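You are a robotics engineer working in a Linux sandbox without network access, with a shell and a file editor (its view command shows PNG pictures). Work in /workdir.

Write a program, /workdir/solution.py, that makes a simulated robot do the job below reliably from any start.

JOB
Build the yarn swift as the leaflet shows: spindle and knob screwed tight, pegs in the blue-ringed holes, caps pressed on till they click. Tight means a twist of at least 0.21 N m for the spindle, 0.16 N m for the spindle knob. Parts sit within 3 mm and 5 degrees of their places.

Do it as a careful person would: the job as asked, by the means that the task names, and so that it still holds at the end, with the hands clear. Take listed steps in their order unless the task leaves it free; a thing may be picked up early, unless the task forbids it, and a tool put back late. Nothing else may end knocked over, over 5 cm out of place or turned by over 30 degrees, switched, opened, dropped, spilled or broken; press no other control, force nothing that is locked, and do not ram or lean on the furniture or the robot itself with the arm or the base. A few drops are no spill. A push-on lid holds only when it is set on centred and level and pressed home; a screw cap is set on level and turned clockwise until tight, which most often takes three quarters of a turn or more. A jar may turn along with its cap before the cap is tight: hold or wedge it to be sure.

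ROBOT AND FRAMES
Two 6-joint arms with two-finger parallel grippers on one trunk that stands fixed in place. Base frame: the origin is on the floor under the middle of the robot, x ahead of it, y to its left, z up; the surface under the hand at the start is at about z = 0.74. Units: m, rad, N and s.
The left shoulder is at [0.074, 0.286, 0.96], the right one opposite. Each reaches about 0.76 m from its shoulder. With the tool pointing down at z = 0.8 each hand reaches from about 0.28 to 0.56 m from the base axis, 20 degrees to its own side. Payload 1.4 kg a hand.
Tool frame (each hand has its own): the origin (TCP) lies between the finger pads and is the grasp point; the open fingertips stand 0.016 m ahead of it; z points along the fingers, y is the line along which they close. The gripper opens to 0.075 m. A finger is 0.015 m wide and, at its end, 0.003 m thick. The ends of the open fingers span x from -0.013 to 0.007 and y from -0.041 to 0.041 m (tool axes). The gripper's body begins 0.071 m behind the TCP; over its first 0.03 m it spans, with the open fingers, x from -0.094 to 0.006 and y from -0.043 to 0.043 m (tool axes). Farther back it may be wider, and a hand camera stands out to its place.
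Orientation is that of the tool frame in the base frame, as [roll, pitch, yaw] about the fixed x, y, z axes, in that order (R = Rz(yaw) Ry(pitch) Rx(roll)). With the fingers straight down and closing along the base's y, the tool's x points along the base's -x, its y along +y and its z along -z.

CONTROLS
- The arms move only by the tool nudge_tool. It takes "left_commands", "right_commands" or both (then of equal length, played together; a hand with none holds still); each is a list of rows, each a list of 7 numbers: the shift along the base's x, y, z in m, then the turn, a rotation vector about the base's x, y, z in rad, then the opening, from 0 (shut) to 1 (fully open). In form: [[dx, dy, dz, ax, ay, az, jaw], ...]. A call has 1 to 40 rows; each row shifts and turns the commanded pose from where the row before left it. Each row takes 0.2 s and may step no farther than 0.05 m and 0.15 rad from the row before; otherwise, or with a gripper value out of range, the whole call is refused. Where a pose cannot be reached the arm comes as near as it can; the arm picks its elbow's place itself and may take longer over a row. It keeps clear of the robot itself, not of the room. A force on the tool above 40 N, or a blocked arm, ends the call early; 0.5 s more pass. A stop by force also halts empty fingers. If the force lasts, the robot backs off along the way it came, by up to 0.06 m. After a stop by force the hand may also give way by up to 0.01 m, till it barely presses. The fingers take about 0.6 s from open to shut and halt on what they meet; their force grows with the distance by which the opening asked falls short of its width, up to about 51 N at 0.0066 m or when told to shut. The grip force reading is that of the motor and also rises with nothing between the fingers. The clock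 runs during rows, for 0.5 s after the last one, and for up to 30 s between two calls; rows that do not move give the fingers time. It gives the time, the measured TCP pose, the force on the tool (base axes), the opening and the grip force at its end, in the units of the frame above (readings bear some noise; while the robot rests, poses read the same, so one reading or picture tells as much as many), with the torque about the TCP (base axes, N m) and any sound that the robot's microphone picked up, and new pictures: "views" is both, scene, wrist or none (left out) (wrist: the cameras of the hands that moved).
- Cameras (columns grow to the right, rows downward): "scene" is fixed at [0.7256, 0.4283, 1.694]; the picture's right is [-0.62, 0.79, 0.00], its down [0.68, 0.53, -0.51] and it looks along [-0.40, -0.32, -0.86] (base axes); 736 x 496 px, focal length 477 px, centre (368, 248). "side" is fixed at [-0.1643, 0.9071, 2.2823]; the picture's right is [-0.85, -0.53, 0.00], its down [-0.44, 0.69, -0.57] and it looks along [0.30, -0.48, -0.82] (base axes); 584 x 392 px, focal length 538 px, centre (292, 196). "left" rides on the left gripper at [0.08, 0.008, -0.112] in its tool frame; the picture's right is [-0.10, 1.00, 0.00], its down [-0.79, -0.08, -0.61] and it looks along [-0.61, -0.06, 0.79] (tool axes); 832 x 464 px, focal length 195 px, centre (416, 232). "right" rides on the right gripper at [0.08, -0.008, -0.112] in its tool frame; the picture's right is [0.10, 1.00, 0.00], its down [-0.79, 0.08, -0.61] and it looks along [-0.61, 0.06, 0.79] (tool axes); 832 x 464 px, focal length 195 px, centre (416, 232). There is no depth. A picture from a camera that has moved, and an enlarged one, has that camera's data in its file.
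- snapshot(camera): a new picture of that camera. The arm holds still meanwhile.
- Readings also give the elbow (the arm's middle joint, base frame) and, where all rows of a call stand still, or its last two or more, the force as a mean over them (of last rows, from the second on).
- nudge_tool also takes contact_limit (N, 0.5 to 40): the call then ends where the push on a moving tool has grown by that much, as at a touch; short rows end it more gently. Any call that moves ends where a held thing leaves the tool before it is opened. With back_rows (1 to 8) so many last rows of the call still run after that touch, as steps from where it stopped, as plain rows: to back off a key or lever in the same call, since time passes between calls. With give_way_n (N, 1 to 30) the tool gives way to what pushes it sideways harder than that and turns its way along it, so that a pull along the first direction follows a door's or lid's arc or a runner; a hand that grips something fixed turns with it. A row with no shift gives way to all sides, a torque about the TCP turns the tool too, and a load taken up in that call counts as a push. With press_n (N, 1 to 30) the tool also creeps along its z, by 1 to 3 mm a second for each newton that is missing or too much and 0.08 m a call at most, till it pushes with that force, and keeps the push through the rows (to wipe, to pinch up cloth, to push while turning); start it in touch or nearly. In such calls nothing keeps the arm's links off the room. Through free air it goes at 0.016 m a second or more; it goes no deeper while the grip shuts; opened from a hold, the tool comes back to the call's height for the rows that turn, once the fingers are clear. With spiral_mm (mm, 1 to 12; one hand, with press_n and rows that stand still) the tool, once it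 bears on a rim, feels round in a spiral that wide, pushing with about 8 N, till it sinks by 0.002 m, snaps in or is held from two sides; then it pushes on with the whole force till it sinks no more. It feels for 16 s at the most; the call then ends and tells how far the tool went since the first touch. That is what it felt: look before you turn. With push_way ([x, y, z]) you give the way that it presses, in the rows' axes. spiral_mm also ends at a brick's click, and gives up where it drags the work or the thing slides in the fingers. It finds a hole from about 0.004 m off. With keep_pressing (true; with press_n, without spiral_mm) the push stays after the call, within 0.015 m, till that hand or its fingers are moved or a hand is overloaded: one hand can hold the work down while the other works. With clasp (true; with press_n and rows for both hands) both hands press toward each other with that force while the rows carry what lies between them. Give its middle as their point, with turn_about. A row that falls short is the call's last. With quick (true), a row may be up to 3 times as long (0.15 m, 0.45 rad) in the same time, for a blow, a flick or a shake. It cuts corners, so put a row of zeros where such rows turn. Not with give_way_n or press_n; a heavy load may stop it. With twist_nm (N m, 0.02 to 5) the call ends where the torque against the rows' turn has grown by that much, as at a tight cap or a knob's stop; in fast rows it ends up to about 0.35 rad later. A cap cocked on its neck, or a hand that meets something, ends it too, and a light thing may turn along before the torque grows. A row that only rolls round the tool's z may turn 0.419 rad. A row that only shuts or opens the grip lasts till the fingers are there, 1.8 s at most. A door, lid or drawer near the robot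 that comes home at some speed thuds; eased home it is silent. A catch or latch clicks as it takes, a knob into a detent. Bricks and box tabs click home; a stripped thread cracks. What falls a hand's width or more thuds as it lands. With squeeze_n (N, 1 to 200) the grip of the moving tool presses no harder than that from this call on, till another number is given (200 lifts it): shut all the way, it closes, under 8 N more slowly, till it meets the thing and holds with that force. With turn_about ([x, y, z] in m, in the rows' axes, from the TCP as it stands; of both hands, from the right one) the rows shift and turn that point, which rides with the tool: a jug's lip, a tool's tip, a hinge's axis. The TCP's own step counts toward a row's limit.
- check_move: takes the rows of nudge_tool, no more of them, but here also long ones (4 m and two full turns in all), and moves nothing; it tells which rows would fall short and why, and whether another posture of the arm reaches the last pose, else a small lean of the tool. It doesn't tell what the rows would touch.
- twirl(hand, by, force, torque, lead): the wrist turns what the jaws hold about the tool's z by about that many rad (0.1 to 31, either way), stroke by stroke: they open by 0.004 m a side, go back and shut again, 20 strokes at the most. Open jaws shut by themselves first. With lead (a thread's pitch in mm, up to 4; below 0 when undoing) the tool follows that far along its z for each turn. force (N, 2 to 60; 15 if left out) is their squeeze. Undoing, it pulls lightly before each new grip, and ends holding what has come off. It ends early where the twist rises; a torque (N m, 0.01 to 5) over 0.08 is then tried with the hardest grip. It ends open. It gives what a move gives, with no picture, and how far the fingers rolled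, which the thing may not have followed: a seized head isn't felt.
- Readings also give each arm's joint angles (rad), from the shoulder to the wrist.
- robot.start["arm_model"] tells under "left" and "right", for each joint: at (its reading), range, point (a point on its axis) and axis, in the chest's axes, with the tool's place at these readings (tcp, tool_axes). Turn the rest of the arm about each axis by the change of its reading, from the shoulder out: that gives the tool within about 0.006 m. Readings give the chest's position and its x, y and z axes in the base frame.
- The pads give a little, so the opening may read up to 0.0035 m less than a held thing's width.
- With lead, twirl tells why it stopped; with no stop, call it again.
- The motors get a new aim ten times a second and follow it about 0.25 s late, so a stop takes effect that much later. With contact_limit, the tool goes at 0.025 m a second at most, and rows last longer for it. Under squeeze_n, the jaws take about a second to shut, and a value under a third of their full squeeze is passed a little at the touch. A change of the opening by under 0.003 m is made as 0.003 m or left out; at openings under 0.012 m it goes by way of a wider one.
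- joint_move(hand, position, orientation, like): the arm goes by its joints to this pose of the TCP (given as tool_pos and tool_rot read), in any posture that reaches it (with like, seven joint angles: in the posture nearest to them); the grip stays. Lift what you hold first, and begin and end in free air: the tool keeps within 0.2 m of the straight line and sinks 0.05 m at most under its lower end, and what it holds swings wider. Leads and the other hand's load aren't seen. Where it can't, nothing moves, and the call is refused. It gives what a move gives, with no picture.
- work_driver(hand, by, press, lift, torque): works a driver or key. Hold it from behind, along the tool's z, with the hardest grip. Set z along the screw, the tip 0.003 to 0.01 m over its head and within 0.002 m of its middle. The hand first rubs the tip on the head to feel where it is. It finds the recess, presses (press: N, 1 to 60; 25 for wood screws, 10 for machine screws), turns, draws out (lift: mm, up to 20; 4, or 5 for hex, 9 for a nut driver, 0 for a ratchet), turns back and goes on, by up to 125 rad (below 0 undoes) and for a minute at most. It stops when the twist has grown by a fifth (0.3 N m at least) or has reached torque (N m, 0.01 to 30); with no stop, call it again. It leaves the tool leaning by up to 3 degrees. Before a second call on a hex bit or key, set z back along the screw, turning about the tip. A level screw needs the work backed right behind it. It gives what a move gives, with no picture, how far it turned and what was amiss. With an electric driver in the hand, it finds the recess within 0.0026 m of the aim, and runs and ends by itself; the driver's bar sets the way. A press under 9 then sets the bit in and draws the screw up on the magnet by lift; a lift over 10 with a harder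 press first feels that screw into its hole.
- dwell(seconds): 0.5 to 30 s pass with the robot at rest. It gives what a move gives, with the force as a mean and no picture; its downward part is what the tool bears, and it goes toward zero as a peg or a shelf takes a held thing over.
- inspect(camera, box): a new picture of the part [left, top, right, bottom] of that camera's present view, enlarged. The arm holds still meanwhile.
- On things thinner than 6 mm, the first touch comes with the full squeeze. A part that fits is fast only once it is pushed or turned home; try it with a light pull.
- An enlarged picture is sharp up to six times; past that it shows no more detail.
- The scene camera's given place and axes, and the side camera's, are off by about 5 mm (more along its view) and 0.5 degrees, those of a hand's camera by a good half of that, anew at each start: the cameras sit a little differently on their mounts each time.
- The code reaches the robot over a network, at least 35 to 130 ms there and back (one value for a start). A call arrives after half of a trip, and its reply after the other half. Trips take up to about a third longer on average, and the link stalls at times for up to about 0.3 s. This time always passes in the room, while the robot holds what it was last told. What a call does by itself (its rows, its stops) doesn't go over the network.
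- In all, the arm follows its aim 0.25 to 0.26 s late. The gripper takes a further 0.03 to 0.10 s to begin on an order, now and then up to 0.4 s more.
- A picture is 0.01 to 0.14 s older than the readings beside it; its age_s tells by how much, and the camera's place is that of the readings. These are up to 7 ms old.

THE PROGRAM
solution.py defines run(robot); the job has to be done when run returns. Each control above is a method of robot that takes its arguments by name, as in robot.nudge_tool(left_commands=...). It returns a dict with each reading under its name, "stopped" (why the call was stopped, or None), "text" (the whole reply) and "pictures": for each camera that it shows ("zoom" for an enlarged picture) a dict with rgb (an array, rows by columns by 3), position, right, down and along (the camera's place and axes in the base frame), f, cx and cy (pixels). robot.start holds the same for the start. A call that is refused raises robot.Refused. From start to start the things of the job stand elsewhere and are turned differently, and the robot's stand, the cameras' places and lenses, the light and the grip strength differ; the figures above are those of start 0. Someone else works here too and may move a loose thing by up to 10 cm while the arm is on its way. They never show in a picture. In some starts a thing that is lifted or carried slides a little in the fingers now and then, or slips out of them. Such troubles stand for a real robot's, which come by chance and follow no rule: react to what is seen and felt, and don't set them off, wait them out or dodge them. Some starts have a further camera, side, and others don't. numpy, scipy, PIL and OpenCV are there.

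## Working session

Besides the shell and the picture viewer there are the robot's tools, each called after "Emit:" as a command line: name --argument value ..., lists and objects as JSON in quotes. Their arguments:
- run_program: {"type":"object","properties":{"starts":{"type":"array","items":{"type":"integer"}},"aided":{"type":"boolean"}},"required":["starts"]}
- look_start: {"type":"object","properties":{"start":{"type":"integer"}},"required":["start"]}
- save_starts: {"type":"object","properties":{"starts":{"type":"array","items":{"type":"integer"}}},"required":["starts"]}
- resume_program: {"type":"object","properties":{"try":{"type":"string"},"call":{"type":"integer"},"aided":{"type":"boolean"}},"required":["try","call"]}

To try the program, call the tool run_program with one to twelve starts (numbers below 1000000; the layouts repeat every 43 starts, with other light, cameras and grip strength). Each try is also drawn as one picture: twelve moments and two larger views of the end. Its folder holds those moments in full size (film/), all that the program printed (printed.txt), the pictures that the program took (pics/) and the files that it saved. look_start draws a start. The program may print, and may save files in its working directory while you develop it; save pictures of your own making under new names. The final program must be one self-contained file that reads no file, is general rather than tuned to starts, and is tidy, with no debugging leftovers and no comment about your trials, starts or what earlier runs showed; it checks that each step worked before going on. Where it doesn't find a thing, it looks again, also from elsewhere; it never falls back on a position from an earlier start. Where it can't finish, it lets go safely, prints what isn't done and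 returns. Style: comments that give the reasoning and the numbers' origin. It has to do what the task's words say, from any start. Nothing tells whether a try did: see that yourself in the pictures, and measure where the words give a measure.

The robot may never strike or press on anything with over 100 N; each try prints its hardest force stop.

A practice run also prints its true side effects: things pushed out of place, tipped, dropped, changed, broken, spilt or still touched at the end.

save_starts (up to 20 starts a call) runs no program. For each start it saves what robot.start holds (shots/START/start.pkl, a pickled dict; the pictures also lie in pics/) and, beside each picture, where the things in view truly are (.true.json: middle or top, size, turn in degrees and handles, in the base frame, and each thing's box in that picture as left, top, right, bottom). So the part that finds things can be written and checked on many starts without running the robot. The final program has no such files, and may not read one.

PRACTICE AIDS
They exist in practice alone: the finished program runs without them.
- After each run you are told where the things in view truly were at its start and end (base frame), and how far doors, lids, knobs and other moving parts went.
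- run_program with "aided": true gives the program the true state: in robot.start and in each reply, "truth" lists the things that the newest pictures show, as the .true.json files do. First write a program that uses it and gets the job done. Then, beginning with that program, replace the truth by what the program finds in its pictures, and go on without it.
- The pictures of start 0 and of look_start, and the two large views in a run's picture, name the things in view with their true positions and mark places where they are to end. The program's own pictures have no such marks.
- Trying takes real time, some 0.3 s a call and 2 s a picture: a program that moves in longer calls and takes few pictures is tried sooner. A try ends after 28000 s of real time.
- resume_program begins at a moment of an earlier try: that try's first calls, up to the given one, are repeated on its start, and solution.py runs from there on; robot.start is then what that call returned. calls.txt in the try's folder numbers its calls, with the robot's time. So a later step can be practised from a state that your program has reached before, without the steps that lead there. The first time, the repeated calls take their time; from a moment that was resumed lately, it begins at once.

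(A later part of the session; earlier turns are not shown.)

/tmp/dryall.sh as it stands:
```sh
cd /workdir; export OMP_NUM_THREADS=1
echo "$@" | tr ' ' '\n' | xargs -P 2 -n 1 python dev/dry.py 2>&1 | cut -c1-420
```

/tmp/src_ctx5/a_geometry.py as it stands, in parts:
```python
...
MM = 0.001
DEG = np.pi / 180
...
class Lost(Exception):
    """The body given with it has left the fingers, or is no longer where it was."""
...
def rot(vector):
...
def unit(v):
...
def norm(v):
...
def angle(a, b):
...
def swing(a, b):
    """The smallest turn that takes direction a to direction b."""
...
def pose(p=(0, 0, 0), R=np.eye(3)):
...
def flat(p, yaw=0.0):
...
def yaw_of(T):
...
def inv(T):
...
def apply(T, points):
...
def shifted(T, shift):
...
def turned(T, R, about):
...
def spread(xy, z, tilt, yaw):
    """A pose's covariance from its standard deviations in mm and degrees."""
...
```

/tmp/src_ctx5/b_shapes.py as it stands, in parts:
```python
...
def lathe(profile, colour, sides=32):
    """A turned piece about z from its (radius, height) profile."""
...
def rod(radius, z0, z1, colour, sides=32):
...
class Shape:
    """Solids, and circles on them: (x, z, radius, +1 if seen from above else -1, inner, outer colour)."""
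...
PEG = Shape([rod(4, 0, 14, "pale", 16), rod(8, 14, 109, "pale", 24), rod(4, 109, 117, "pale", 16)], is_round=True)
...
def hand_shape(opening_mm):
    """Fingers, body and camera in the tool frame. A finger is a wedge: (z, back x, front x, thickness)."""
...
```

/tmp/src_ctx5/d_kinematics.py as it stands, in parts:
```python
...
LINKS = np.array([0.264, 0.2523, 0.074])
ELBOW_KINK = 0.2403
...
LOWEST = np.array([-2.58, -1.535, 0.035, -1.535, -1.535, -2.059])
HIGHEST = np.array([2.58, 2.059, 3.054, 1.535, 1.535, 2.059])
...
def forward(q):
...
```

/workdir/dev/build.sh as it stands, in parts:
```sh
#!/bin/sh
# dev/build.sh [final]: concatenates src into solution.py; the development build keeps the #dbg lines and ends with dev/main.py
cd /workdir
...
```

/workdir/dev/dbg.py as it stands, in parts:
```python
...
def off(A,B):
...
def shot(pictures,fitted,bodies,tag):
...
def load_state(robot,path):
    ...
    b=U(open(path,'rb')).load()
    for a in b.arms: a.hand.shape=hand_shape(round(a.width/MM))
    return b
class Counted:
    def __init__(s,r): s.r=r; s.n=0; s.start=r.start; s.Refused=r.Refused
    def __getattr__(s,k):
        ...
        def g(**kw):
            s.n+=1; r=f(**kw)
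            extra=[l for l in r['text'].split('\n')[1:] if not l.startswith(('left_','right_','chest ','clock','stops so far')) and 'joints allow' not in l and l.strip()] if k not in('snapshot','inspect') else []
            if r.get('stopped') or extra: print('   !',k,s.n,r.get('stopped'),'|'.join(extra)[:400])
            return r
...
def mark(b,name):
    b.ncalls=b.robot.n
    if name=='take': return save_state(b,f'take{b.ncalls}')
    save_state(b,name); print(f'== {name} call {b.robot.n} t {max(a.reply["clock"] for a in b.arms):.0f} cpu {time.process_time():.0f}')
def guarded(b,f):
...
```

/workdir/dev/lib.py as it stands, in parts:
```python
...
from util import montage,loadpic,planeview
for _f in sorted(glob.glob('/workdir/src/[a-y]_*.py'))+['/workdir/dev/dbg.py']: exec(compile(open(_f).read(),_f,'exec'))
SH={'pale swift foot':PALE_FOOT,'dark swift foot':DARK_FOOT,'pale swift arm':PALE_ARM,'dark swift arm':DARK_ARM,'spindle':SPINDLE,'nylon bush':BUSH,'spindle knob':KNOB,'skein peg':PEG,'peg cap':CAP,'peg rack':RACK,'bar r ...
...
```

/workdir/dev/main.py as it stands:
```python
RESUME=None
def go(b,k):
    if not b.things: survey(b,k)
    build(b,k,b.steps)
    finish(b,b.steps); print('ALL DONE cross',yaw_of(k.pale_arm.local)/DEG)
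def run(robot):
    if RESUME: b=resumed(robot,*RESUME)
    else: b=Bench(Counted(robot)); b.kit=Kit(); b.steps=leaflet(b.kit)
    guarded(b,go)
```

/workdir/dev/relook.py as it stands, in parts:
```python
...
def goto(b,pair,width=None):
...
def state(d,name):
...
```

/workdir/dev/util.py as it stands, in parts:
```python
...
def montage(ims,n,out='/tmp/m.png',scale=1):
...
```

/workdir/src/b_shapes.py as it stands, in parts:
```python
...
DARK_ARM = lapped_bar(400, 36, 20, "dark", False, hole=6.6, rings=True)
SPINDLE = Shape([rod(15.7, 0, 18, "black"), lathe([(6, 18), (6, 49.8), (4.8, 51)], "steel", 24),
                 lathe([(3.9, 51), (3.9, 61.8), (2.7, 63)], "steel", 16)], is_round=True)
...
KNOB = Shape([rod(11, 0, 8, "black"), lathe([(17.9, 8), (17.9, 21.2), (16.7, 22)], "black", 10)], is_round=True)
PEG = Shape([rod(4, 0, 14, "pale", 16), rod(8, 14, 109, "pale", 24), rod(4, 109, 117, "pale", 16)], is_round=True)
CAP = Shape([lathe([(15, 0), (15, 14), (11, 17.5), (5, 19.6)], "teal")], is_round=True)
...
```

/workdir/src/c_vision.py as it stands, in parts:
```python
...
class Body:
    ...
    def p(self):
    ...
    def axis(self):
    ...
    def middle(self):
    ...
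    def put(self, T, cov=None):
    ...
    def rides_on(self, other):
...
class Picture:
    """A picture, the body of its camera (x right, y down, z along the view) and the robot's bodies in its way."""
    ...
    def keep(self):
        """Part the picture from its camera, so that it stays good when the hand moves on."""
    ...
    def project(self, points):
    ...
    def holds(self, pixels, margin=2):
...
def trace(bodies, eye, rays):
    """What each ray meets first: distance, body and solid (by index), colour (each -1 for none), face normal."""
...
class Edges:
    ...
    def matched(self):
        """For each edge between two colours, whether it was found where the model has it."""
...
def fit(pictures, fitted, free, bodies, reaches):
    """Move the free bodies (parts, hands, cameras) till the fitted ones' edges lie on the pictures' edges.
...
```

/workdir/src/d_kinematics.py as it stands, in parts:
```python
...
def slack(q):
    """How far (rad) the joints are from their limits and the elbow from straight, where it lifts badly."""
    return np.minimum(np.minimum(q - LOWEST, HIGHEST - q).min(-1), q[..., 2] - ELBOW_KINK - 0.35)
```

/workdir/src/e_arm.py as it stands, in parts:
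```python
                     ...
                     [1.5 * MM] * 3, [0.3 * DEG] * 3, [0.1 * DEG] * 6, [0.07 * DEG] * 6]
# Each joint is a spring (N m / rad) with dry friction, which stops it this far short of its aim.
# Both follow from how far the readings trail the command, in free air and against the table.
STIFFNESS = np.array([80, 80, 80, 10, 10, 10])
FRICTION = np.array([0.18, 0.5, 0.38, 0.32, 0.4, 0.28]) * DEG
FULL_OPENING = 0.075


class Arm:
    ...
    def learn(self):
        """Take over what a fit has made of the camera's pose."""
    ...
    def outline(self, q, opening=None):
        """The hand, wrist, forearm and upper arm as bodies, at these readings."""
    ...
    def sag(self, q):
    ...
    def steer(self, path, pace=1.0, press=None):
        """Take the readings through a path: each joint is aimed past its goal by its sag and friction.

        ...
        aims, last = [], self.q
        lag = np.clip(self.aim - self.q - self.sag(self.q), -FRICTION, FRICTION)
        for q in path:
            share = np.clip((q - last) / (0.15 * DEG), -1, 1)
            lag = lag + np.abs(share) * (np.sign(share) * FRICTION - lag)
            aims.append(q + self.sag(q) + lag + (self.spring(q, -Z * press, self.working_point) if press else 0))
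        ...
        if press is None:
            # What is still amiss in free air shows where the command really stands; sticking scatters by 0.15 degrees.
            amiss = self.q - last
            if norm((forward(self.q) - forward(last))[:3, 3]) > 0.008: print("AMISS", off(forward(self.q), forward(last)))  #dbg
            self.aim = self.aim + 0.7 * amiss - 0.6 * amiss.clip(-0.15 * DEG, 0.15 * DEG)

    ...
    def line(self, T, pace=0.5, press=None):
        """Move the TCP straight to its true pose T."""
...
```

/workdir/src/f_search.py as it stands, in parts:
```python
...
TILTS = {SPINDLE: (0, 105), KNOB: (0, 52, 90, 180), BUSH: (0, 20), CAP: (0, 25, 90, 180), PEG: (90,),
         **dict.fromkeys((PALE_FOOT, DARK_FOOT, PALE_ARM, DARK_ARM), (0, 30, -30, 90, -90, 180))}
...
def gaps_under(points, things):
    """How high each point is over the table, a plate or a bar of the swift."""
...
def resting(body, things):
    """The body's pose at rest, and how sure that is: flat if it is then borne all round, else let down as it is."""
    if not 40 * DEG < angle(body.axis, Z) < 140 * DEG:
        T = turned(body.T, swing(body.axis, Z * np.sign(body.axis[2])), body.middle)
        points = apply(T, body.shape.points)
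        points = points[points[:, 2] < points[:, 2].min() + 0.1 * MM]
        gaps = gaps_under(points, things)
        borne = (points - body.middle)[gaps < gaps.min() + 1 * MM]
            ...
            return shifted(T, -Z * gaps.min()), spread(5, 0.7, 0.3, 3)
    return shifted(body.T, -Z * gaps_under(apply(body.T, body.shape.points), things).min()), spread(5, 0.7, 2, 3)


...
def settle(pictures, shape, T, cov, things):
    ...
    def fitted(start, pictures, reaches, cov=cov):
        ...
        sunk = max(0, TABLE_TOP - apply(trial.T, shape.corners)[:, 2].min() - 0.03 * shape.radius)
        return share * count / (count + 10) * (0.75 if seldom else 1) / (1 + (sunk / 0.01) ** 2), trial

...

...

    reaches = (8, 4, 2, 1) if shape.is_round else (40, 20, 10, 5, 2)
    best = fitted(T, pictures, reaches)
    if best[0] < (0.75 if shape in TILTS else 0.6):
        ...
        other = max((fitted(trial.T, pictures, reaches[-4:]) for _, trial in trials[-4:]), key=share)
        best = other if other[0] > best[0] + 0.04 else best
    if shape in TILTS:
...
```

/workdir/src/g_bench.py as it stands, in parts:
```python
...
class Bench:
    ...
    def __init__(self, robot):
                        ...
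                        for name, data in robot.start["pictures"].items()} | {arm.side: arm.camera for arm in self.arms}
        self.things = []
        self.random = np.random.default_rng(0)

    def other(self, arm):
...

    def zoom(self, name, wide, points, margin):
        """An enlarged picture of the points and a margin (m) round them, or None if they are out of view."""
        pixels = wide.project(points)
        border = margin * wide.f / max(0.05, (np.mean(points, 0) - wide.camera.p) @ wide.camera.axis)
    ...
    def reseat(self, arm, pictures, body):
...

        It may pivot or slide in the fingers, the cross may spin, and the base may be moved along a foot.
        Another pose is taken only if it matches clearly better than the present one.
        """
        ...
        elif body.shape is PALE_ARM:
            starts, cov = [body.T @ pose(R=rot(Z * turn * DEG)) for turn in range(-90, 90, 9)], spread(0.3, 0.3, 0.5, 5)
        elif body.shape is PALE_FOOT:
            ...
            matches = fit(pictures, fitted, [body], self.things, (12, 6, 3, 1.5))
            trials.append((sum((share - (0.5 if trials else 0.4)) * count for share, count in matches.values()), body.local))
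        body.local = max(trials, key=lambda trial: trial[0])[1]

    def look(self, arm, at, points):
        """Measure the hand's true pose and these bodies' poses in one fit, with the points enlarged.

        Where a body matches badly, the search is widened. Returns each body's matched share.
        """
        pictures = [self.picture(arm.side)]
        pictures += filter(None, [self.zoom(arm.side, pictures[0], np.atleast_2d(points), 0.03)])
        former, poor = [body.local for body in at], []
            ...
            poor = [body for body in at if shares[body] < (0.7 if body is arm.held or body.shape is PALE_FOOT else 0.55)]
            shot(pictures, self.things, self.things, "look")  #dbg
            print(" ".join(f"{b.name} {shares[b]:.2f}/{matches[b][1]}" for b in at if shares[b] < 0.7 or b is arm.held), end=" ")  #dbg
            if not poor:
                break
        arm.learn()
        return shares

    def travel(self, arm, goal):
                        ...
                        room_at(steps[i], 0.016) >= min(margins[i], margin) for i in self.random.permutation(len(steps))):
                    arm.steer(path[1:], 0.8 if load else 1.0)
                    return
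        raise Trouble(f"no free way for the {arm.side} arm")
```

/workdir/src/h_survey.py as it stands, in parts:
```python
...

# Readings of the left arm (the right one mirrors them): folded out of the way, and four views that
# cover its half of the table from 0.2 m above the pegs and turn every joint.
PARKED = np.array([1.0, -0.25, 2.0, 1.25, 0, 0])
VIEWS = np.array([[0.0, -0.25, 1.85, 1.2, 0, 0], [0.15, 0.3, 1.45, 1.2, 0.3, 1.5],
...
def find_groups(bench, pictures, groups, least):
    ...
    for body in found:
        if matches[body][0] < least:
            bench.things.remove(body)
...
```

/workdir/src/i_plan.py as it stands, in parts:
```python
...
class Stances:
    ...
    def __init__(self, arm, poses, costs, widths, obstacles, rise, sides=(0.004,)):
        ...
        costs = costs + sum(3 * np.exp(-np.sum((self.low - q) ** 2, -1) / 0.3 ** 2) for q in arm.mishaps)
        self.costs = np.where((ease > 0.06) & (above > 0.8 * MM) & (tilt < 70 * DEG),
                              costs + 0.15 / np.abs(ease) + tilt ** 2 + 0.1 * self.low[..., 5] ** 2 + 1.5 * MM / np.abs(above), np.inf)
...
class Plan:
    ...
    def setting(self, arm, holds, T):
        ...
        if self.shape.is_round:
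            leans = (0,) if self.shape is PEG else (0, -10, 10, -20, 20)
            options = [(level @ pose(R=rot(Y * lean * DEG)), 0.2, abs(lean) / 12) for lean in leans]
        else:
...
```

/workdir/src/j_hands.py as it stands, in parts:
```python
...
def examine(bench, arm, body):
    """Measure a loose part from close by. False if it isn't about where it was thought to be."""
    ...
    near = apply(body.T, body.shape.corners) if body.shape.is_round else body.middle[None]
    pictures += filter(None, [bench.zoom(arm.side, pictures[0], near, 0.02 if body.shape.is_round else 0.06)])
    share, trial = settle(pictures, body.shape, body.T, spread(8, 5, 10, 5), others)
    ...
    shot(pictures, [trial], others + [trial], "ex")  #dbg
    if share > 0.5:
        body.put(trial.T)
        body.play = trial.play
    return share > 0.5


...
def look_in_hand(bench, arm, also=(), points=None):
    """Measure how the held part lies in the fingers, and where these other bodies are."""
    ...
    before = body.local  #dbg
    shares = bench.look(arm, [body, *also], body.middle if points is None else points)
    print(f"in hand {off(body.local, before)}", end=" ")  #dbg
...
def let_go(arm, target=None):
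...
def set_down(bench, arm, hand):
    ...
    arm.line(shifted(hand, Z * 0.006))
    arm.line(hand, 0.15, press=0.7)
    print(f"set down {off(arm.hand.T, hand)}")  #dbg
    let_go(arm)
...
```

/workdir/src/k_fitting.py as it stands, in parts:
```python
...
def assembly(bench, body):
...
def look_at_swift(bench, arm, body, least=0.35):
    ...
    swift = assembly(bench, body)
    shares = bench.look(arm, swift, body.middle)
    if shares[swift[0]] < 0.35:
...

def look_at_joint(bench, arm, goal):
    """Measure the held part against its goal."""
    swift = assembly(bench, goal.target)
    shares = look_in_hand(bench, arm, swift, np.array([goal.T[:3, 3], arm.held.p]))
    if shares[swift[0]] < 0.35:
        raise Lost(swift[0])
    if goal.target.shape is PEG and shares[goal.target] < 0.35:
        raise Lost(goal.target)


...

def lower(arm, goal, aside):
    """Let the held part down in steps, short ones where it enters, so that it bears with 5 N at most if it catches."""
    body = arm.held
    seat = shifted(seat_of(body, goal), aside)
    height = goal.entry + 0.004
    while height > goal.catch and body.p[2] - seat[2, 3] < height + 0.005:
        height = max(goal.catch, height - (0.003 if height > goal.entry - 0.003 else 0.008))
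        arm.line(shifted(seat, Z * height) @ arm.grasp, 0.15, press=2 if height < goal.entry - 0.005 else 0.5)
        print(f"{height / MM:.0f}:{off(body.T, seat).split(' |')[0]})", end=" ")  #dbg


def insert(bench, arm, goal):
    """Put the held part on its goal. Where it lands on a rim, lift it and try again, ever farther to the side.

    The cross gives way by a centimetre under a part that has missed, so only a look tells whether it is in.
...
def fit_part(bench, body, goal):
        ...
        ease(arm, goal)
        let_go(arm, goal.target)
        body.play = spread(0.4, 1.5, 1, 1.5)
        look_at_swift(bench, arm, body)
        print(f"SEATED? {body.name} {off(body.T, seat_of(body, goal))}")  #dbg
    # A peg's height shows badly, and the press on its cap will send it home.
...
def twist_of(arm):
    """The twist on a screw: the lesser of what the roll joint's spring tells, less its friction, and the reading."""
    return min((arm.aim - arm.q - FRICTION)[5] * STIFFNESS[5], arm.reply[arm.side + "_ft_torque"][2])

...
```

```bash
cd /workdir && python - <<'E'
import sys; sys.path.insert(0,'/workdir/dev')
from util import *
ims=[np.array(Image.open(glob.glob(f'/workdir/runs/027_start6/s{n:03d}_*.jpg')[0])) for n in (342,343,344,346)]
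montage(ims,1,scale=0.62)
E
sed -n 396,402p runs/027_start6/printed.txt | cut -c1-300
```

```text
[338] peg 0.87/63 in hand (1.3 -1.0 4.5 | -4.0 -0.3 0.3) plan peg 1.9 stops 0 [('r', 0, 50, 1.9)]
== hover1726 call 1726 t 1781 cpu 294
[339] peg 0.97/92 pale arm 0.23/295 dark arm 0.64/109 [340] peg 0.96/78 in hand (1.3 -0.5 0.4 | -0.5 -0.1 0.1) miss (3.5 1.5 7.5 | -1.4 1.6 0.0)
[341] peg 0.91/58 in hand (1.4 0.1 -0.3 | 0.7 0.0 0.2) miss (0.7 -2.0 -2.3 | -0.7 0.1 0.0)
[342] peg 0.94/64 in hand (1.2 0.4 -0.7 | 0.6 0.0 0.1) miss (-0.0 -0.2 0.2 | -0.7 0.2 0.0)
15:(-1.2 -0.5 14.5) 12:(0.5 -0.7 12.8) 9:(-0.4 -2.0 6.2) 1:(0.7 -3.1 1.7) 0:(-0.0 -2.5 1.5) [343] peg 0.91/45 pale arm 0.27/275 dark arm 0.55/110 [344] peg 0.69/99 pale foot 0.51/0 pale arm 0.10/0 dark arm 0.10/151 in hand (1.2 -0.0 -0.0 | 0.3 0.0 0.1) LEFT 0.6
[345] pale foot 0.70/0 pale arm 0.06/125 dark arm 0.07/165 peg 0.05/123 [346] pale arm 0.03/6 dark arm 0.02/55 SEATED? peg (2.1 -1.1 6.6 | -0.5 -0.7 -0.0)
```

View /tmp/m.png

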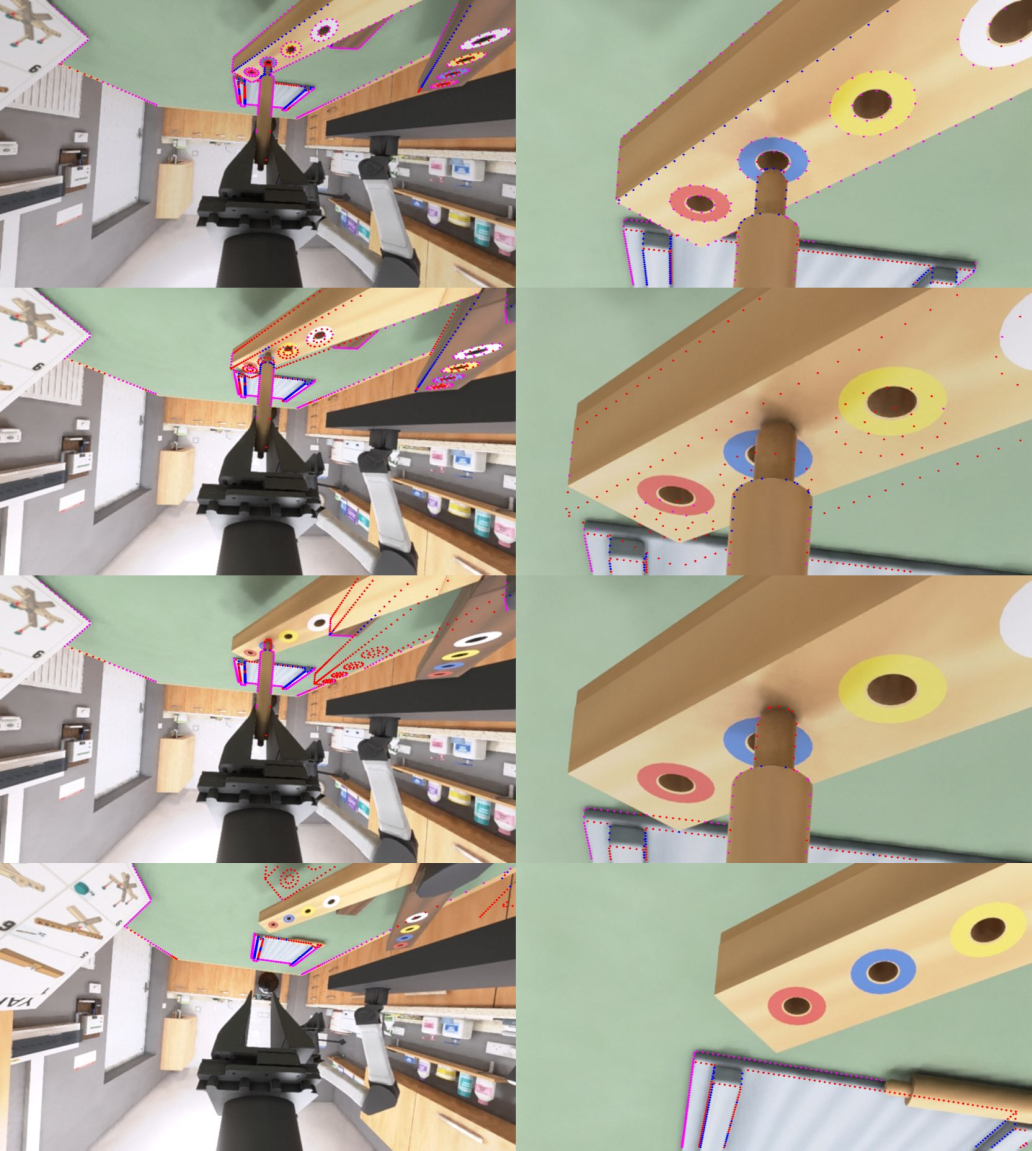

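```bash
cd /workdir && cp -r src /tmp/src_027 && python - <<'E'
import re
def sub(f,a,b,n=1):
    s=open('src/'+f).read(); assert s.count(a)==n,(f,a,s.count(a)); open('src/'+f,'w').write(s.replace(a,b))
# shapes
sub('b_shapes.py','SPINDLE = Shape([rod(15.7, 0, 18, "black"), lathe([(6, 18), (6, 49.8), (4.8, 51)], "steel", 24),',
 'SPINDLE = Shape([lathe([(14.6, 0), (15.7, 1.1), (15.7, 18)], "black"), lathe([(6, 18), (6, 49.8), (4.8, 51)], "steel", 24),')
sub('b_shapes.py','PEG = Shape([rod(4, 0, 14, "pale", 16), rod(8, 14, 109, "pale", 24), rod(4, 109, 117, "pale", 16)], is_round=True)',
 'PEG = Shape([lathe([(2.5, 0), (4, 1.5), (4, 14)], "pale", 16), rod(7.95, 14, 109, "pale", 24),\n             lathe([(4, 109), (4, 115.8), (2.8, 117)], "pale", 16)], is_round=True)\nTENON = 14 * MM')
# kinematics
sub('d_kinematics.py','''    """How far (rad) the joints are from their limits and the elbow from straight, where it lifts badly."""
    return np.minimum(np.minimum(q - LOWEST, HIGHEST - q).min(-1), q[..., 2] - ELBOW_KINK - 0.35)''',
'''    """How far the joints are from their limits (rad), and the wrist (0.1 m) from where the arm is too straight to lift well."""
    stretch = LINKS[:2].sum() * (np.cos(0.3 / 2) - np.cos((q[..., 2] - ELBOW_KINK) / 2))
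    return np.minimum(np.minimum(q - LOWEST, HIGHEST - q).min(-1), stretch / 0.1)''')
# arm
sub('e_arm.py','''# Each joint is a spring (N m / rad) with dry friction, which stops it this far short of its aim.
# Both follow from how far the readings trail the command, in free air and against the table.
STIFFNESS = np.array([80, 80, 80, 10, 10, 10])
FRICTION = np.array([0.18, 0.5, 0.38, 0.32, 0.4, 0.28]) * DEG
FULL_OPENING = 0.075
''','''# Each joint is a spring (N m / rad) with dry friction. Both follow from how far the readings trail
# the command, in free air and against the table.
STIFFNESS = np.array([80, 80, 80, 10, 10, 10])
FULL_OPENING = 0.075


def friction(q):
    """How far short of its aim each joint stops. The shoulder's friction grows with the reach that it bears."""
    return np.array([0.19, 0.35 + 0.8 * norm(forward(q)[:2, 3]), 0.3, 0.25, 0.33, 0.29]) * DEG
''')
sub('e_arm.py','''        lag = np.clip(self.aim - self.q - self.sag(self.q), -FRICTION, FRICTION)
        for q in path:
            share = np.clip((q - last) / (0.15 * DEG), -1, 1)
            lag = lag + np.abs(share) * (np.sign(share) * FRICTION - lag)''','''        lag = np.clip(self.aim - self.q - self.sag(self.q), -friction(self.q), friction(self.q))
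        for q in path:
            share = np.clip((q - last) / (0.1 * DEG), -1, 1)
            lag = lag + np.abs(share) * (np.sign(share) * friction(q) - lag)''')
sub('e_arm.py','''            # What is still amiss in free air shows where the command really stands; sticking scatters by 0.15 degrees.
            amiss = self.q - last
            if norm((forward(self.q) - forward(last))[:3, 3]) > 0.008: print("AMISS", off(forward(self.q), forward(last)))  #dbg
            self.aim = self.aim + 0.7 * amiss - 0.6 * amiss.clip(-0.15 * DEG, 0.15 * DEG)''',
'''            # What is still amiss in free air shows where the command really stands; a millimetre or two are mere scatter.
            far = norm((forward(self.q) - forward(last))[:3, 3]) > 0.006
            if far: print("AMISS", off(forward(self.q), forward(last)))  #dbg
            self.aim = self.aim + (0.8 if far else 0.2) * (self.q - last)''')
sub('k_fitting.py','(arm.aim - arm.q - FRICTION)[5]','(arm.aim - arm.q - friction(arm.q))[5]')
# search
sub('f_search.py','''    """The body's pose at rest, and how sure that is: flat if it is then borne all round, else let down as it is."""
    if not 40 * DEG < angle(body.axis, Z) < 140 * DEG:
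        T = turned(body.T, swing(body.axis, Z * np.sign(body.axis[2])), body.middle)
        points = apply(T, body.shape.points)
        points = points[points[:, 2] < points[:, 2].min() + 0.1 * MM]
''','''    """The body's pose at rest, and how sure that is: flat if it is then borne all round, else let down at its tilt."""
    tilt = angle(body.axis, Z)
    if not 40 * DEG < tilt < 140 * DEG:
        T = turned(body.T, swing(body.axis, Z * np.sign(body.axis[2])), body.middle)
        points = apply(T, body.shape.points)
        # An upright peg stands in a hole, on its shoulder.
        points = points[np.abs(points[:, 2] - points[:, 2].min() - TENON * (body.shape is PEG)) < 0.1 * MM]
''')
sub('f_search.py','''    return shifted(body.T, -Z * gaps_under(apply(body.T, body.shape.points), things).min()), spread(5, 0.7, 2, 3)''',
'''    more = min(np.array(TILTS[body.shape]) * DEG - tilt, key=abs)
    T = turned(body.T, rot(unit(np.cross(Z, body.axis)) * more * (body.shape.is_round and abs(more) < 10 * DEG)), body.middle)
    return shifted(T, -Z * gaps_under(apply(T, body.shape.points), things).min()), spread(5, 0.7, 2, 3)''')
sub('f_search.py','''        return share * count / (count + 10) * (0.75 if seldom else 1) / (1 + (sunk / 0.01) ** 2), trial''',
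'''        matched[trial] = share * count
        return share * count / (count + 10) * (0.75 if seldom else 1) / (1 + (sunk / 0.01) ** 2), trial''')
sub('f_search.py','''    reaches = (8, 4, 2, 1) if shape.is_round else (40, 20, 10, 5, 2)
''','''    reaches, matched = (8, 4, 2, 1) if shape.is_round else (40, 20, 10, 5, 2), {}
''')
sub('f_search.py','''        best = other if other[0] > best[0] + 0.04 else best''',
'''        # A pose doesn't win by hiding the edges that don't suit it.
        best = other if other[0] > best[0] + 0.04 and matched[other[1]] > 0.8 * matched[best[1]] else best''')
# bench
sub('g_bench.py','''        self.things = []
        self.random''','''        self.frames = {name: Picture(data, self.cameras[name], []) for name, data in robot.start["pictures"].items()}
        self.things = []
        self.random''')
sub('g_bench.py','''    def zoom(self, name, wide, points, margin):
        """An enlarged picture of the points and a margin (m) round them, or None if they are out of view."""
''','''    def zoom(self, name, points, margin):
        """An enlarged picture of the points and a margin (m) round them, or None if they are out of view."""
        wide = self.frames[name]
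''')
sub('j_hands.py','bench.zoom(arm.side, pictures[0], near,','bench.zoom(arm.side, near,')
sub('g_bench.py','''        It may pivot or slide in the fingers, the cross may spin, and the base may be moved along a foot.
        Another pose is taken only if it matches clearly better than the present one.''','''        It may pivot or slide in the fingers, the cross may spin or rock by 4 degrees, and the base may be moved
        along a foot. Another pose is taken only if it matches well, and clearly better than the present one.''')
sub('g_bench.py','''            starts, cov = [body.T @ pose(R=rot(Z * turn * DEG)) for turn in range(-90, 90, 9)], spread(0.3, 0.3, 0.5, 5)''',
'''            level, cov = flat(body.p, yaw_of(body.T)), spread(0.3, 0.3, 1, 5)
            starts = [level @ pose(R=rot(turn * DEG)) for turn in (*np.outer(range(-90, 90, 9), Z), 4 * X, -4 * X, 4 * Y, -4 * Y)]''')
sub('g_bench.py','''            trials.append((sum((share - (0.5 if trials else 0.4)) * count for share, count in matches.values()), body.local))''',
'''            score = sum((share - (0.5 if trials else 0.4)) * count for share, count in matches.values())
            trials.append((score if trials else max(score, 5), body.local))''')
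sub('g_bench.py','''    def look(self, arm, at, points):''','''    def second_view(self, arm, points):
        """The points as the scene camera or the other hand's shows them, placed by what stands round them; or None."""
        robot = [self.stand, *self.left.outline(self.left.q), *self.right.outline(self.right.q)]
        around = np.vstack([points + 0.012 * way for way in (X, -X, Y, -Y, Z, -Z)])

        def worth(name):
            frame = self.frames[name]
            rays = around - frame.camera.p
            seen = (trace(robot, frame.camera.p, unit(rays))[0] > np.linalg.norm(rays, axis=1)) & frame.holds(frame.project(around), 10)
            return seen.mean() * frame.f / norm(rays[0]) * np.sin(angle(rays[0], around[0] - arm.camera.p))

        picture = self.zoom(max(("scene", self.other(arm).side), key=worth), points, 0.06)
        if picture:
            picture.keep().camera.cov = spread(5, 5, 0.3, 0.3)
            still = [thing for thing in self.things if thing is not arm.held]
            shares, counts = np.array([*fit([picture], still, [picture.camera], self.things, (16, 8, 4, 2)).values()]).T
            picture.camera.cov = spread(5, 5, 0.3, 0.3)
            print(f"<{max(('scene', self.other(arm).side), key=worth)[0]} {shares @ counts / (counts.sum() + 30):.2f}", end=" ")  #dbg
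            return picture if shares @ counts > 0.45 * (counts.sum() + 30) else None

    def look(self, arm, at, points):''')
sub('g_bench.py','''        Where a body matches badly, the search is widened. Returns each body's matched share.
        """
        pictures = [self.picture(arm.side)]
        pictures += filter(None, [self.zoom(arm.side, pictures[0], np.atleast_2d(points), 0.03)])''','''        Where a body matches badly, the search is widened. One camera tells a small part's distance only to some
        millimetres, so a second one is asked where parts are to meet. Returns each body's matched share.
        """
        pictures = [self.picture(arm.side), *filter(None, [self.zoom(arm.side, points, 0.03)])]''')
sub('g_bench.py','''            shot(pictures, self.things, self.things, "look")  #dbg
            print(''','''            if poor or len(at) == 1: shot(pictures, self.things, self.things, "look")  #dbg
            print(''')
sub('g_bench.py','''                break
        arm.learn()
        return shares''','''                break
        if len(at) > 1 and (second := self.second_view(arm, points)):
            before = {b: b.T for b in at}  #dbg
            arm.camera.cov = arm.expected[1]
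            for body in at:
                body.cov = body.play
            fit([*pictures, second], self.things, [arm.camera, second.camera, *at], self.things, (10, 5, 2.5, 1.2, 0.8))
            if arm.held: print(off(arm.held.T, before[arm.held]).split(" |")[0] + ")>", end=" ")  #dbg
            pictures.append(second)  #dbg
        if len(at) > 1: shot(pictures, self.things, self.things, "look")  #dbg
        arm.learn()
        return shares''')
sub('g_bench.py','''                    arm.steer(path[1:], 0.8 if load else 1.0)
''','''                    # The goal is given twice more, so that the arm has come to rest when it is read.
                    arm.steer(path[1:] + [goal] * 2, 0.8 if load else 1.0)
''')
sub('h_survey.py','''# Readings of the left arm (the right one mirrors them): folded out of the way, and four views that
# cover its half of the table from 0.2 m above the pegs and turn every joint.
PARKED = np.array([1.0, -0.25, 2.0, 1.25, 0, 0])''','''# Readings of the left arm (the right one mirrors them): folded out of the way with its camera on the middle
# of the table, and four views that cover its half of the table from 0.2 m above the pegs and turn every joint.
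PARKED = np.array([0.95, -0.3, 1.85, 1.35, 0.85, 1.5])''')
sub('h_survey.py','''        if matches[body][0] < least:''','''        share, count = matches[body]
        if share < least or count < 15:''')
# plan
sub('i_plan.py','''            leans = (0,) if self.shape is PEG else (0, -10, 10, -20, 20)
            options = [(level @ pose(R=rot(Y * lean * DEG)), 0.2, abs(lean) / 12) for lean in leans]''',
'''            options = [(level @ pose(R=rot(Y * lean * DEG)), 0.2, abs(lean) / (3 if self.shape is PEG else 12)) for lean in (0, -10, 10, -20, 20)]''')
sub('i_plan.py','(ease > 0.06)','(ease > 0.04)')
# hands
sub('j_hands.py','body.middle if points is None else points)','body.middle[None] if points is None else points)')
sub('j_hands.py','''    arm.line(hand, 0.15, press=0.7)
''','''    for press in (0.7, 2, 3.5):
        arm.line(hand, 0.15, press)
        if arm.hand.p[2] < hand[2, 3] + 1.5 * MM:
            break
''')
# fitting
sub('k_fitting.py','shares = bench.look(arm, swift, body.middle)','shares = bench.look(arm, swift, body.middle[None])')
sub('k_fitting.py','''    """Measure the held part against its goal."""
    swift = assembly(bench, goal.target)
    shares = look_in_hand(bench, arm, swift, np.array([goal.T[:3, 3], arm.held.p]))
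    if shares[swift[0]] < 0.35:
        raise Lost(swift[0])
    if goal.target.shape is PEG and shares[goal.target] < 0.35:
        raise Lost(goal.target)
''','''    """Measure the held part against its goal. False if one of them matched too badly to go by."""
    swift = assembly(bench, goal.target)
    shares = look_in_hand(bench, arm, swift, np.array([goal.T[:3, 3], arm.held.p]))
    if shares[swift[0]] < 0.35:
        raise Lost(swift[0])
    if goal.target.shape is PEG and shares[goal.target] < 0.35:
        raise Lost(goal.target)
    return min(shares[body] for body in shares if body is arm.held or goal.target.rides_on(body)) > 0.35
''')
sub('k_fitting.py','''        look_at_joint(bench, arm, goal)
        wanted =''','''        if not look_at_joint(bench, arm, goal):
            return False
        wanted =''')
sub('k_fitting.py','''        lower(arm, goal, aside)
        look_at_joint(bench, arm, goal)
        left = height_over(arm.held, goal) - goal.catch
        print(f"LEFT {left / MM:.1f}")  #dbg
        if left < min(3.5 * MM, 0.4 * (goal.entry - goal.catch)):
            return True
        arm.line''','''        lower(arm, goal, aside)
        for press in (4, 7, None):
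            if not look_at_joint(bench, arm, goal):
                break
            miss = (inv(goal.T) @ arm.held.T)[:3, 3] - Z * goal.catch
            print(f"LEFT {miss / MM}")  #dbg
            if norm(miss[:2]) > 4 * MM or miss[2] > goal.entry - goal.catch - 2.5 * MM:
                break
            if miss[2] < min(2.5 * MM, 0.4 * (goal.entry - goal.catch)):
                return True
            # A part that sticks half way has rocked the cross or is askew; it is pushed on along the hole as that now stands.
            if press:
                arm.line(shifted(seat_of(arm.held, goal), Z * goal.catch) @ arm.grasp, 0.15, press)
        arm.line''')
sub('k_fitting.py','''        let_go(arm, goal.target)
        body.play = spread(0.4, 1.5, 1, 1.5)
''','''        let_go(arm, goal.target)
        body.put(seat_of(body, goal))
        body.play = spread(0.4, 1.5, 1, 1.5)
''')
E
grep -n "bench.look(\|\.zoom(\|FRICTION" src/*; sh dev/build.sh && sh /tmp/dryall.sh 1 6 7 8
```

```text
src/g_bench.py:109:        picture = self.zoom(max(("scene", self.other(arm).side), key=worth), points, 0.06)
src/g_bench.py:124:        pictures = [self.picture(arm.side), *filter(None, [self.zoom(arm.side, points, 0.03)])]
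src/j_hands.py:12:    pictures += filter(None, [bench.zoom(arm.side, near, 0.02 if body.shape.is_round else 0.06)])
src/j_hands.py:73:    shares = bench.look(arm, [body, *also], body.middle[None] if points is None else points)
src/k_fitting.py:41:    shares = bench.look(arm, swift, body.middle[None])
6 22s site 1.5 (array([ 0.38, -0.01]), 3) from [ spindle 7.1/1; pale arm 8.0/1; ALL DONE
1 26s site 5.4 (array([ 0.42, -0.  ]), 53) from  spindle 14.8/2; spindle 9.4/1; ALL DONE
7 21s site 1.7 (array([ 0.38, -0.01]), 90) from  spindle 8.8/1; ALL DONE
8 25s site 7.4 (array([0.34, 0.06]), 92) from [0 spindle 10.9/2; ALL DONE
```

```bash
cd /workdir && cat dev/util.py | head -30 && python - <<'E'
s=open('dev/dbg.py').read()
s=s.replace("""    for a in b.arms: a.hand.shape=hand_shape(round(a.width/MM))
    return b""","""    for a in b.arms: a.hand.shape=hand_shape(round(a.width/MM))
    n=int(path.split('_start')[1].split('/')[0]); d=sorted(glob.glob(f'/workdir/runs/*_start{n}/pics/000_scene.json'))[0][:-10]
    b.frames={c:Picture({**json.load(open(d+c+'.json')),'rgb':np.array(Image.open(d+c+'.png').convert('RGB'))},b.cameras[c],[]) for c in('scene','left','right')}
    return b""")
open('dev/dbg.py','w').write(s)
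E
cat runs/027_start7/pics/000_scene.json; ls runs/027_start7/pics | head -5
cat > /tmp/t.py <<'E'
exec(open('/workdir/dev/relook.py').read())
os.chdir('/tmp')
b,P=state('/workdir/runs/027_start7','step2_2')
for p in P[:7]:
    a=goto(b,p); print(p[0],end=' '); examine(b,a,b.kit.spindle)
E
python /tmp/t.py
```

```text
import json,pickle,glob,numpy as np,cv2
from PIL import Image
def loadpic(path):
    d=json.load(open(path[:-4]+'.json'))
    for k in ('position','right','down','along'): d[k]=np.array(d[k],float)
    d['rgb']=np.array(Image.open(path).convert('RGB'))
    return d
def proj(p,X):
    X=np.asarray(X,float)-p['position']
    z=X@p['along']
    return np.stack([p['cx']+p['f']*(X@p['right'])/z,p['cy']+p['f']*(X@p['down'])/z],-1)
def ortho(p,z,x0,x1,y0,y1,res):
    xs=np.arange(x1,x0,-res);ys=np.arange(y1,y0,-res)
    X=np.stack(np.broadcast_arrays(xs[:,None],ys[None,:],z),-1)
    uv=(proj(p,X)-0.5).astype(np.float32)
    return cv2.remap(p['rgb'],uv[...,0],uv[...,1],cv2.INTER_LINEAR)
def montage(ims,n,out='/tmp/m.png',scale=1):
    H=max(i.shape[0] for i in ims);W=max(i.shape[1] for i in ims)
    M=np.zeros((H*((len(ims)+n-1)//n),W*n,3),np.uint8)
    for i,im in enumerate(ims): M[(i//n)*H:(i//n)*H+im.shape[0],(i%n)*W:(i%n)*W+im.shape[1]]=im
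    if scale!=1: M=cv2.resize(M,None,fx=scale,fy=scale,interpolation=cv2.INTER_AREA)
    Image.fromarray(M).save(out)
def planeview(p,o,a,b,ha,hb,res=0.0001,grid=0.005):
    o,a,b=map(lambda v:np.array(v,float),(o,a,b))
    us=np.arange(-ha,ha,res);vs=np.arange(-hb,hb,res)
    X=o+us[None,:,None]*a+vs[:,None,None]*b
    uv=(proj(p,X)-0.5).astype(np.float32)
    im=cv2.remap(p['rgb'],uv[...,0],uv[...,1],cv2.INTER_CUBIC)
    for k in range(-100,100):
        i=int(round((k*grid+ha)/res)); j=int(round((k*grid+hb)/res))
{"position": [0.7817, -0.6062, 1.6557], "right": [0.8194, 0.5732, 0.0], "down": [0.4381, -0.6263, -0.6448], "along": [-0.3696, 0.5284, -0.7643], "f": 533.6, "cx": 368.0, "cy": 248.0, "age_s": 0.034}000_left.json
000_left.png
000_right.json
000_right.png
000_scene.json
108 examine spindle 0.59 (-0.2 0.5 0.4 | -0.9 -1.8 0.7) tilt 106
[1] 111 examine spindle 0.55 (0.5 0.1 -0.7 | 0.4 1.1 -0.2) tilt 105
[2] 114 examine spindle 0.72 (0.7 -1.4 0.6 | -1.1 -3.0 -0.1) tilt 108
[3] 117 examine spindle 0.55 (-1.9 1.8 -0.4 | 0.7 2.0 0.3) tilt 106
[4] 120 examine spindle 0.71 (1.4 -1.7 0.4 | -0.3 -1.8 -0.7) tilt 108
[5] 123 examine spindle 0.58 (-1.4 1.5 -0.3 | 0.6 2.2 0.8) tilt 105
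[6] 126 examine spindle 0.71 (0.9 -1.0 0.2 | -0.4 -1.7 -0.3) tilt 107
[7] 
```

```bash
cd /workdir && python - <<'E'
import sys; sys.path.insert(0,'/workdir/dev')
from util import *
ims=[np.array(Image.open(f'/tmp/s{n:03d}_ex.jpg'))[:,-832:][:400,200:650] for n in (1,2,3)]
montage(ims,3,scale=1.0)
E
```

```text
(no output)
```

View /tmp/m.png

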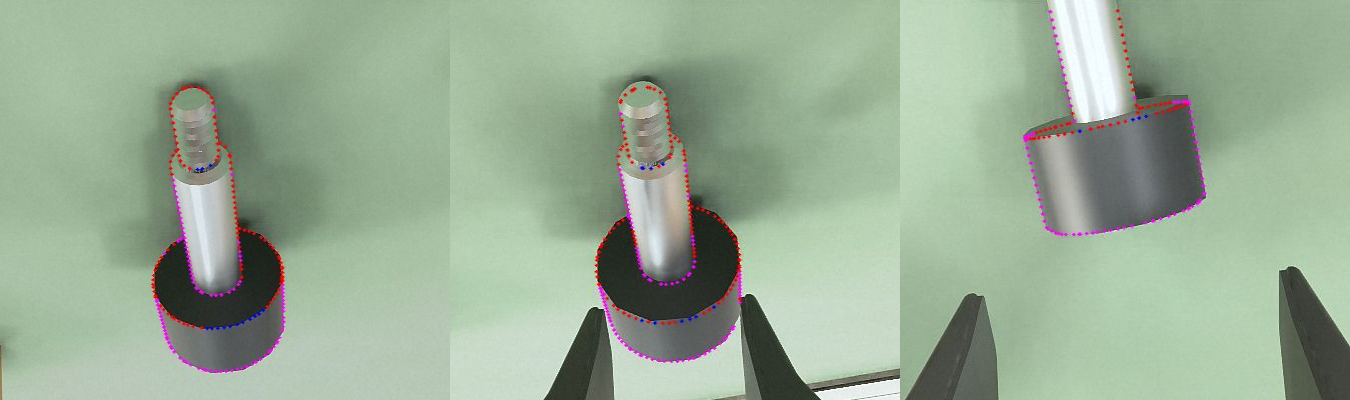

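```bash
cd /workdir && python - <<'E'
def sub(f,a,b,n=1):
    s=open(f).read(); assert s.count(a)==n,(f,a,s.count(a)); open(f,'w').write(s.replace(a,b))
sub('src/j_hands.py','''    if share > 0.5:
        body.put(trial.T)
        body.play = trial.play
    return share > 0.5
''','''    # Steel mirrors the mat and matches poorly, so less will do where the part lies just as was thought.
    if share < (0.35 if norm(trial.middle - body.middle) < 0.005 else 0.5):
        return False
    body.put(trial.T)
    body.play = trial.play
    return True
''')
sub('dev/dbg.py','''            s.n+=1; r=f(**kw)
''','''            s.n+=1
            if s.n>s.limit: raise SystemError('call budget')
            r=f(**kw)
''')
sub('dev/dbg.py','s.r=r; s.n=0;','s.r=r; s.n=0; s.limit=10**6;')
sub('dev/dbg.py','''    b.ncalls=b.robot.n
''','''    b.ncalls=b.robot.n
    if name.startswith('step') and name.endswith('_0'): b.robot.limit=b.robot.n+(450 if name[4:-2] in('2','6') else 260)
''')
sub('dev/main.py','RESUME=None',"RESUME=('027','step7_0')")
E
sh dev/build.sh; cat > /tmp/t.py <<'E'
exec(open('/workdir/dev/relook.py').read())
os.chdir('/tmp')
b,P=state('/workdir/runs/027_start6','hover560')
goal=undone(b,b.steps)[0].goal
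for p in P[:7]:
    a=goto(b,p); print(p[0],end=' '); look_at_joint(b,a,goal); print((inv(goal.T)@a.held.T)[:3,3]/MM)
E
python /tmp/t.py
```

```text
561 peg 0.91/65 <s 0.01 [1] in hand (-1.0 -1.8 -0.3 | -0.5 -0.2 -0.9) [-0.48  2.75 29.9 ]
564 peg 0.90/50 <s 0.01 [2] in hand (-1.1 -0.8 1.3 | -0.7 -0.2 -0.9) [ 1.3   2.66 16.63]
567 peg 0.91/44 <s 0.02 [3] in hand (-1.0 -0.4 0.7 | -0.1 -0.2 -0.8) [-0.01  2.73 16.04]
570 peg 0.90/51 <s 0.01 [4] in hand (-1.1 -0.2 0.5 | -0.5 -0.2 -0.9) [ 2.41 -1.29 19.64]
573 peg 0.90/49 <s 0.01 [5] in hand (-0.9 -0.2 0.3 | -0.2 -0.2 -0.9) [ 2.47  0.45 18.14]
582 peg 0.87/39 <s 0.01 [6] in hand (-0.6 -0.2 -0.5 | 0.6 -0.1 -0.6) [-2.85 -0.77  9.26]
585 peg 0.87/39 <s 0.01 [7] in hand (-0.7 0.1 -0.4 | 0.4 -0.1 -0.7) [-3.14 -0.56 12.14]
```

Emit:
resume_program --try "027_start6" --call 547

```text
start 6: the program ran to its end; ended at 2155 s after 511 calls; force stops 0; side effects: none; picture: runs/030_start6/film.png
truly, at the start (base frame, m): pale swift foot middle [0.415, 0.04, 0.759], turned -90.0 degrees; dark swift foot middle [0.42, 0.375, 0.768], turned 0.0 degrees; nylon bush middle [0.246, -0.267, 0.754], turned -72.0 degrees; pale swift arm middle [0.452, 0.504, 0.757], turned 4.0 degrees; dark swift arm middle [0.42, 0.303, 0.766], turned 0.0 degrees; skein peg middle [0.49, -0.22, 0.808], turned -90.0 degrees; skein peg middle [0.49, -0.27, 0.808], turned -90.0 degrees; skein peg middle [0.49, -0.32, 0.808], turned -90.0 degrees; skein peg middle [0.49, -0.37, 0.808], turned -90.0 degrees; spindle middle [0.295, -0.386, 0.76], turned 19.0 degrees; spindle knob middle [0.373, -0.426, 0.751], turned 64.0 degrees; peg cap middle [0.42, -0.225, 0.758], turned -90.0 degrees; peg cap middle [0.42, -0.29, 0.758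], turned -90.0 degrees; peg cap middle [0.521, -0.419, 0.75], turned -116.0 degrees; peg cap middle [0.342, -0.288, 0.758], turned -88.0 degrees; bar rest middle [0.42, 0.375, 0.748], turned -90.0 degrees
truly, at the end (base frame, m): pale swift foot middle [0.375, -0.015, 0.759], turned 7.0 degrees; dark swift foot middle [0.375, -0.015, 0.752], turned -82.0 degrees; nylon bush middle [0.376, -0.014, 0.788], turned -93.0 degrees; pale swift arm middle [0.375, -0.014, 0.804], turned -116.0 degrees; dark swift arm middle [0.375, -0.014, 0.804], turned -27.0 degrees; skein peg middle [0.49, -0.22, 0.808], turned -90.0 degrees; skein peg middle [0.242, 0.054, 0.858], turned -72.0 degrees; skein peg middle [0.509, -0.083, 0.858], turned -70.0 degrees; skein peg middle [0.441, 0.121, 0.858], turned -9.0 degrees; spindle middle [0.375, -0.015, 0.795], turned -110.0 degrees; spindle knob middle [0.375, -0.015, 0.826], turned -145.0 degrees; peg cap middle [0.42, -0.225, 0.758], turned -90.0 degrees; peg cap middle [0.42, -0.29, 0.758], turned -90.0 degrees; peg cap middle [0.521, -0.419, 0.75], turned -116.0 degrees; peg cap middle [0.342, -0.288, 0.758], turned -87.0 degrees; bar rest middle [0.42, 0.375, 0.748], turned -90.0 degrees
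/37 peg 0.62/21 <l 0.84 (0.1 -0.5 -0.3)> [36] in hand (0.6 -0.1 0.2 | 0.2 -0.0 -0.1) miss (0.7 -1.5 0.9 | -0.5 0.1 -0.0)
15:(0.8 -0.1 13.7) 12:(-0.1 0.9 12.2) 9:(-0.3 -0.4 7.2) 1:(-1.1 -2.4 -2.7) 0:(-1.2 -2.3 -2.4) [37] peg 0.97/35 peg 0.52/33 peg 0.97/40 peg 0.70/33 <l 0.87 (-0.2 -0.8 -0.2)> [38] in hand (0.7 0.6 0.2 | -0.0 0.1 0.1) LEFT [-0.12  0.4  -0.25]
peg 0.61/33 <l 0.59 [39] SEATED? peg (-0.4 0.2 -0.2 | 0.3 0.0 0.0)
== step10_0 call 1998 t 1422 cpu 175
plan peg 6.3 stops 0 [('r', 59, 38, 1.7), ('r', 59, 60, 1.6)]
examine peg 0.06 (-1.9 -0.4 -0.2 | 0.3 0.0 -2.1) tilt 95
[40] LOST peg
== step10_1 call 2001 t 1428 cpu 176
seek peg
peg 0.49
peg 0.54
peg 0.54
== step10_2 call 2034 t 1523 cpu 210
plan peg 8.8 stops 0 [('l', 59, 43, 3.3), ('l', 59, 60, 2.5)]
examine peg 0.50 (-0.6 -1.2 1.9 | 1.5 -0.4 0.7) tilt 90
[41] examine peg 0.36 (1.1 2.5 0.2 | 0.7 -0.2 3.5) tilt 89
[42] at grip (0.5 -0.6 1.9 | -0.3 -0.2 0.1) width 0.0
plan peg 7.2 stops 0 [('l', 59, 33, 1.8), ('l', 59, 60, 2.5)]
examine peg 0.65 (-17.7 3.6 -0.1 | -0.5 -0.1 -22.8) tilt 90
[43] examine peg 0.69 (-6.2 5.1 -0.1 | 0.1 0.1 -2.8) tilt 90
[44] at grip (-2.7 1.1 -1.5 | 0.3 0.2 -0.1) width 0.0
plan peg 8.1 stops 0 [('l', 59, 41, 2.7), ('l', 59, 60, 2.5)]
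examine peg 0.48 (0.7 -4.9 -0.0 | -0.6 -0.3 2.4) tilt 90
[45] examine peg 0.35 (0.1 -0.2 0.0 | 0.3 -0.2 0.3) tilt 90
[46] at grip (-1.6 0.3 -2.0 | 0.2 0.5 0.0) width 0.0
plan peg 9.4 stops 0 [('l', 60, 30, 4.0), ('l', 60, 60, 2.3)]
examine peg 0.57 (23.5 108.8 3.2 | 1.8 9.4 -145.1) tilt 97
[47] plan peg 7.2 stops 0 [('r', 59, 47, 2.6), ('r', 59, 60, 1.6)]
examine peg 0.13 (69.0 -60.3 -3.2 | -21.1 -13.1 -91.3) tilt 91
[48] LOST peg
== step10_3 call 2074 t 1588 cpu 220
seek peg
peg 0.53
peg 0.43
peg 0.47
== step10_4 call 2107 t 1681 cpu 248
plan peg 5.3 stops 0 [('l', 48, 37, 1.1), ('l', 48, 60, 1.3)]
examine peg 0.34 (-3.1 0.6 -0.6 | 1.4 -0.7 1.0) tilt 93
[49] LOST peg
== step10_5 call 2110 t 1698 cpu 249
seek peg
peg 0.53
peg 0.34
peg 0.34
peg 0.32
Starting the step anew: the peg wasn't found
== step10_6 call 2170 t 1888 cpu 297
seek peg
peg 0.41
peg 0.41
peg 0.41
peg 0.41
== step10_7 call 2215 t 2016 cpu 339
plan peg 5.1 stops 0 [('l', 14, 46, 1.3), ('l', 14, 45, 0.8)]
examine peg 0.35 (-2.6 -1.6 0.1 | 0.4 -0.2 -0.1) tilt 89
[50] LOST peg
== step10_8 call 2218 t 2035 cpu 340
seek peg
peg 0.52
peg 0.36
peg 0.41
CRASH SystemError('call budget') g:2194 < send:703 < run:726 < steer:740 < travel:1166 < tour:1212
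== crash call 2259 t 2155 cpu 369
```

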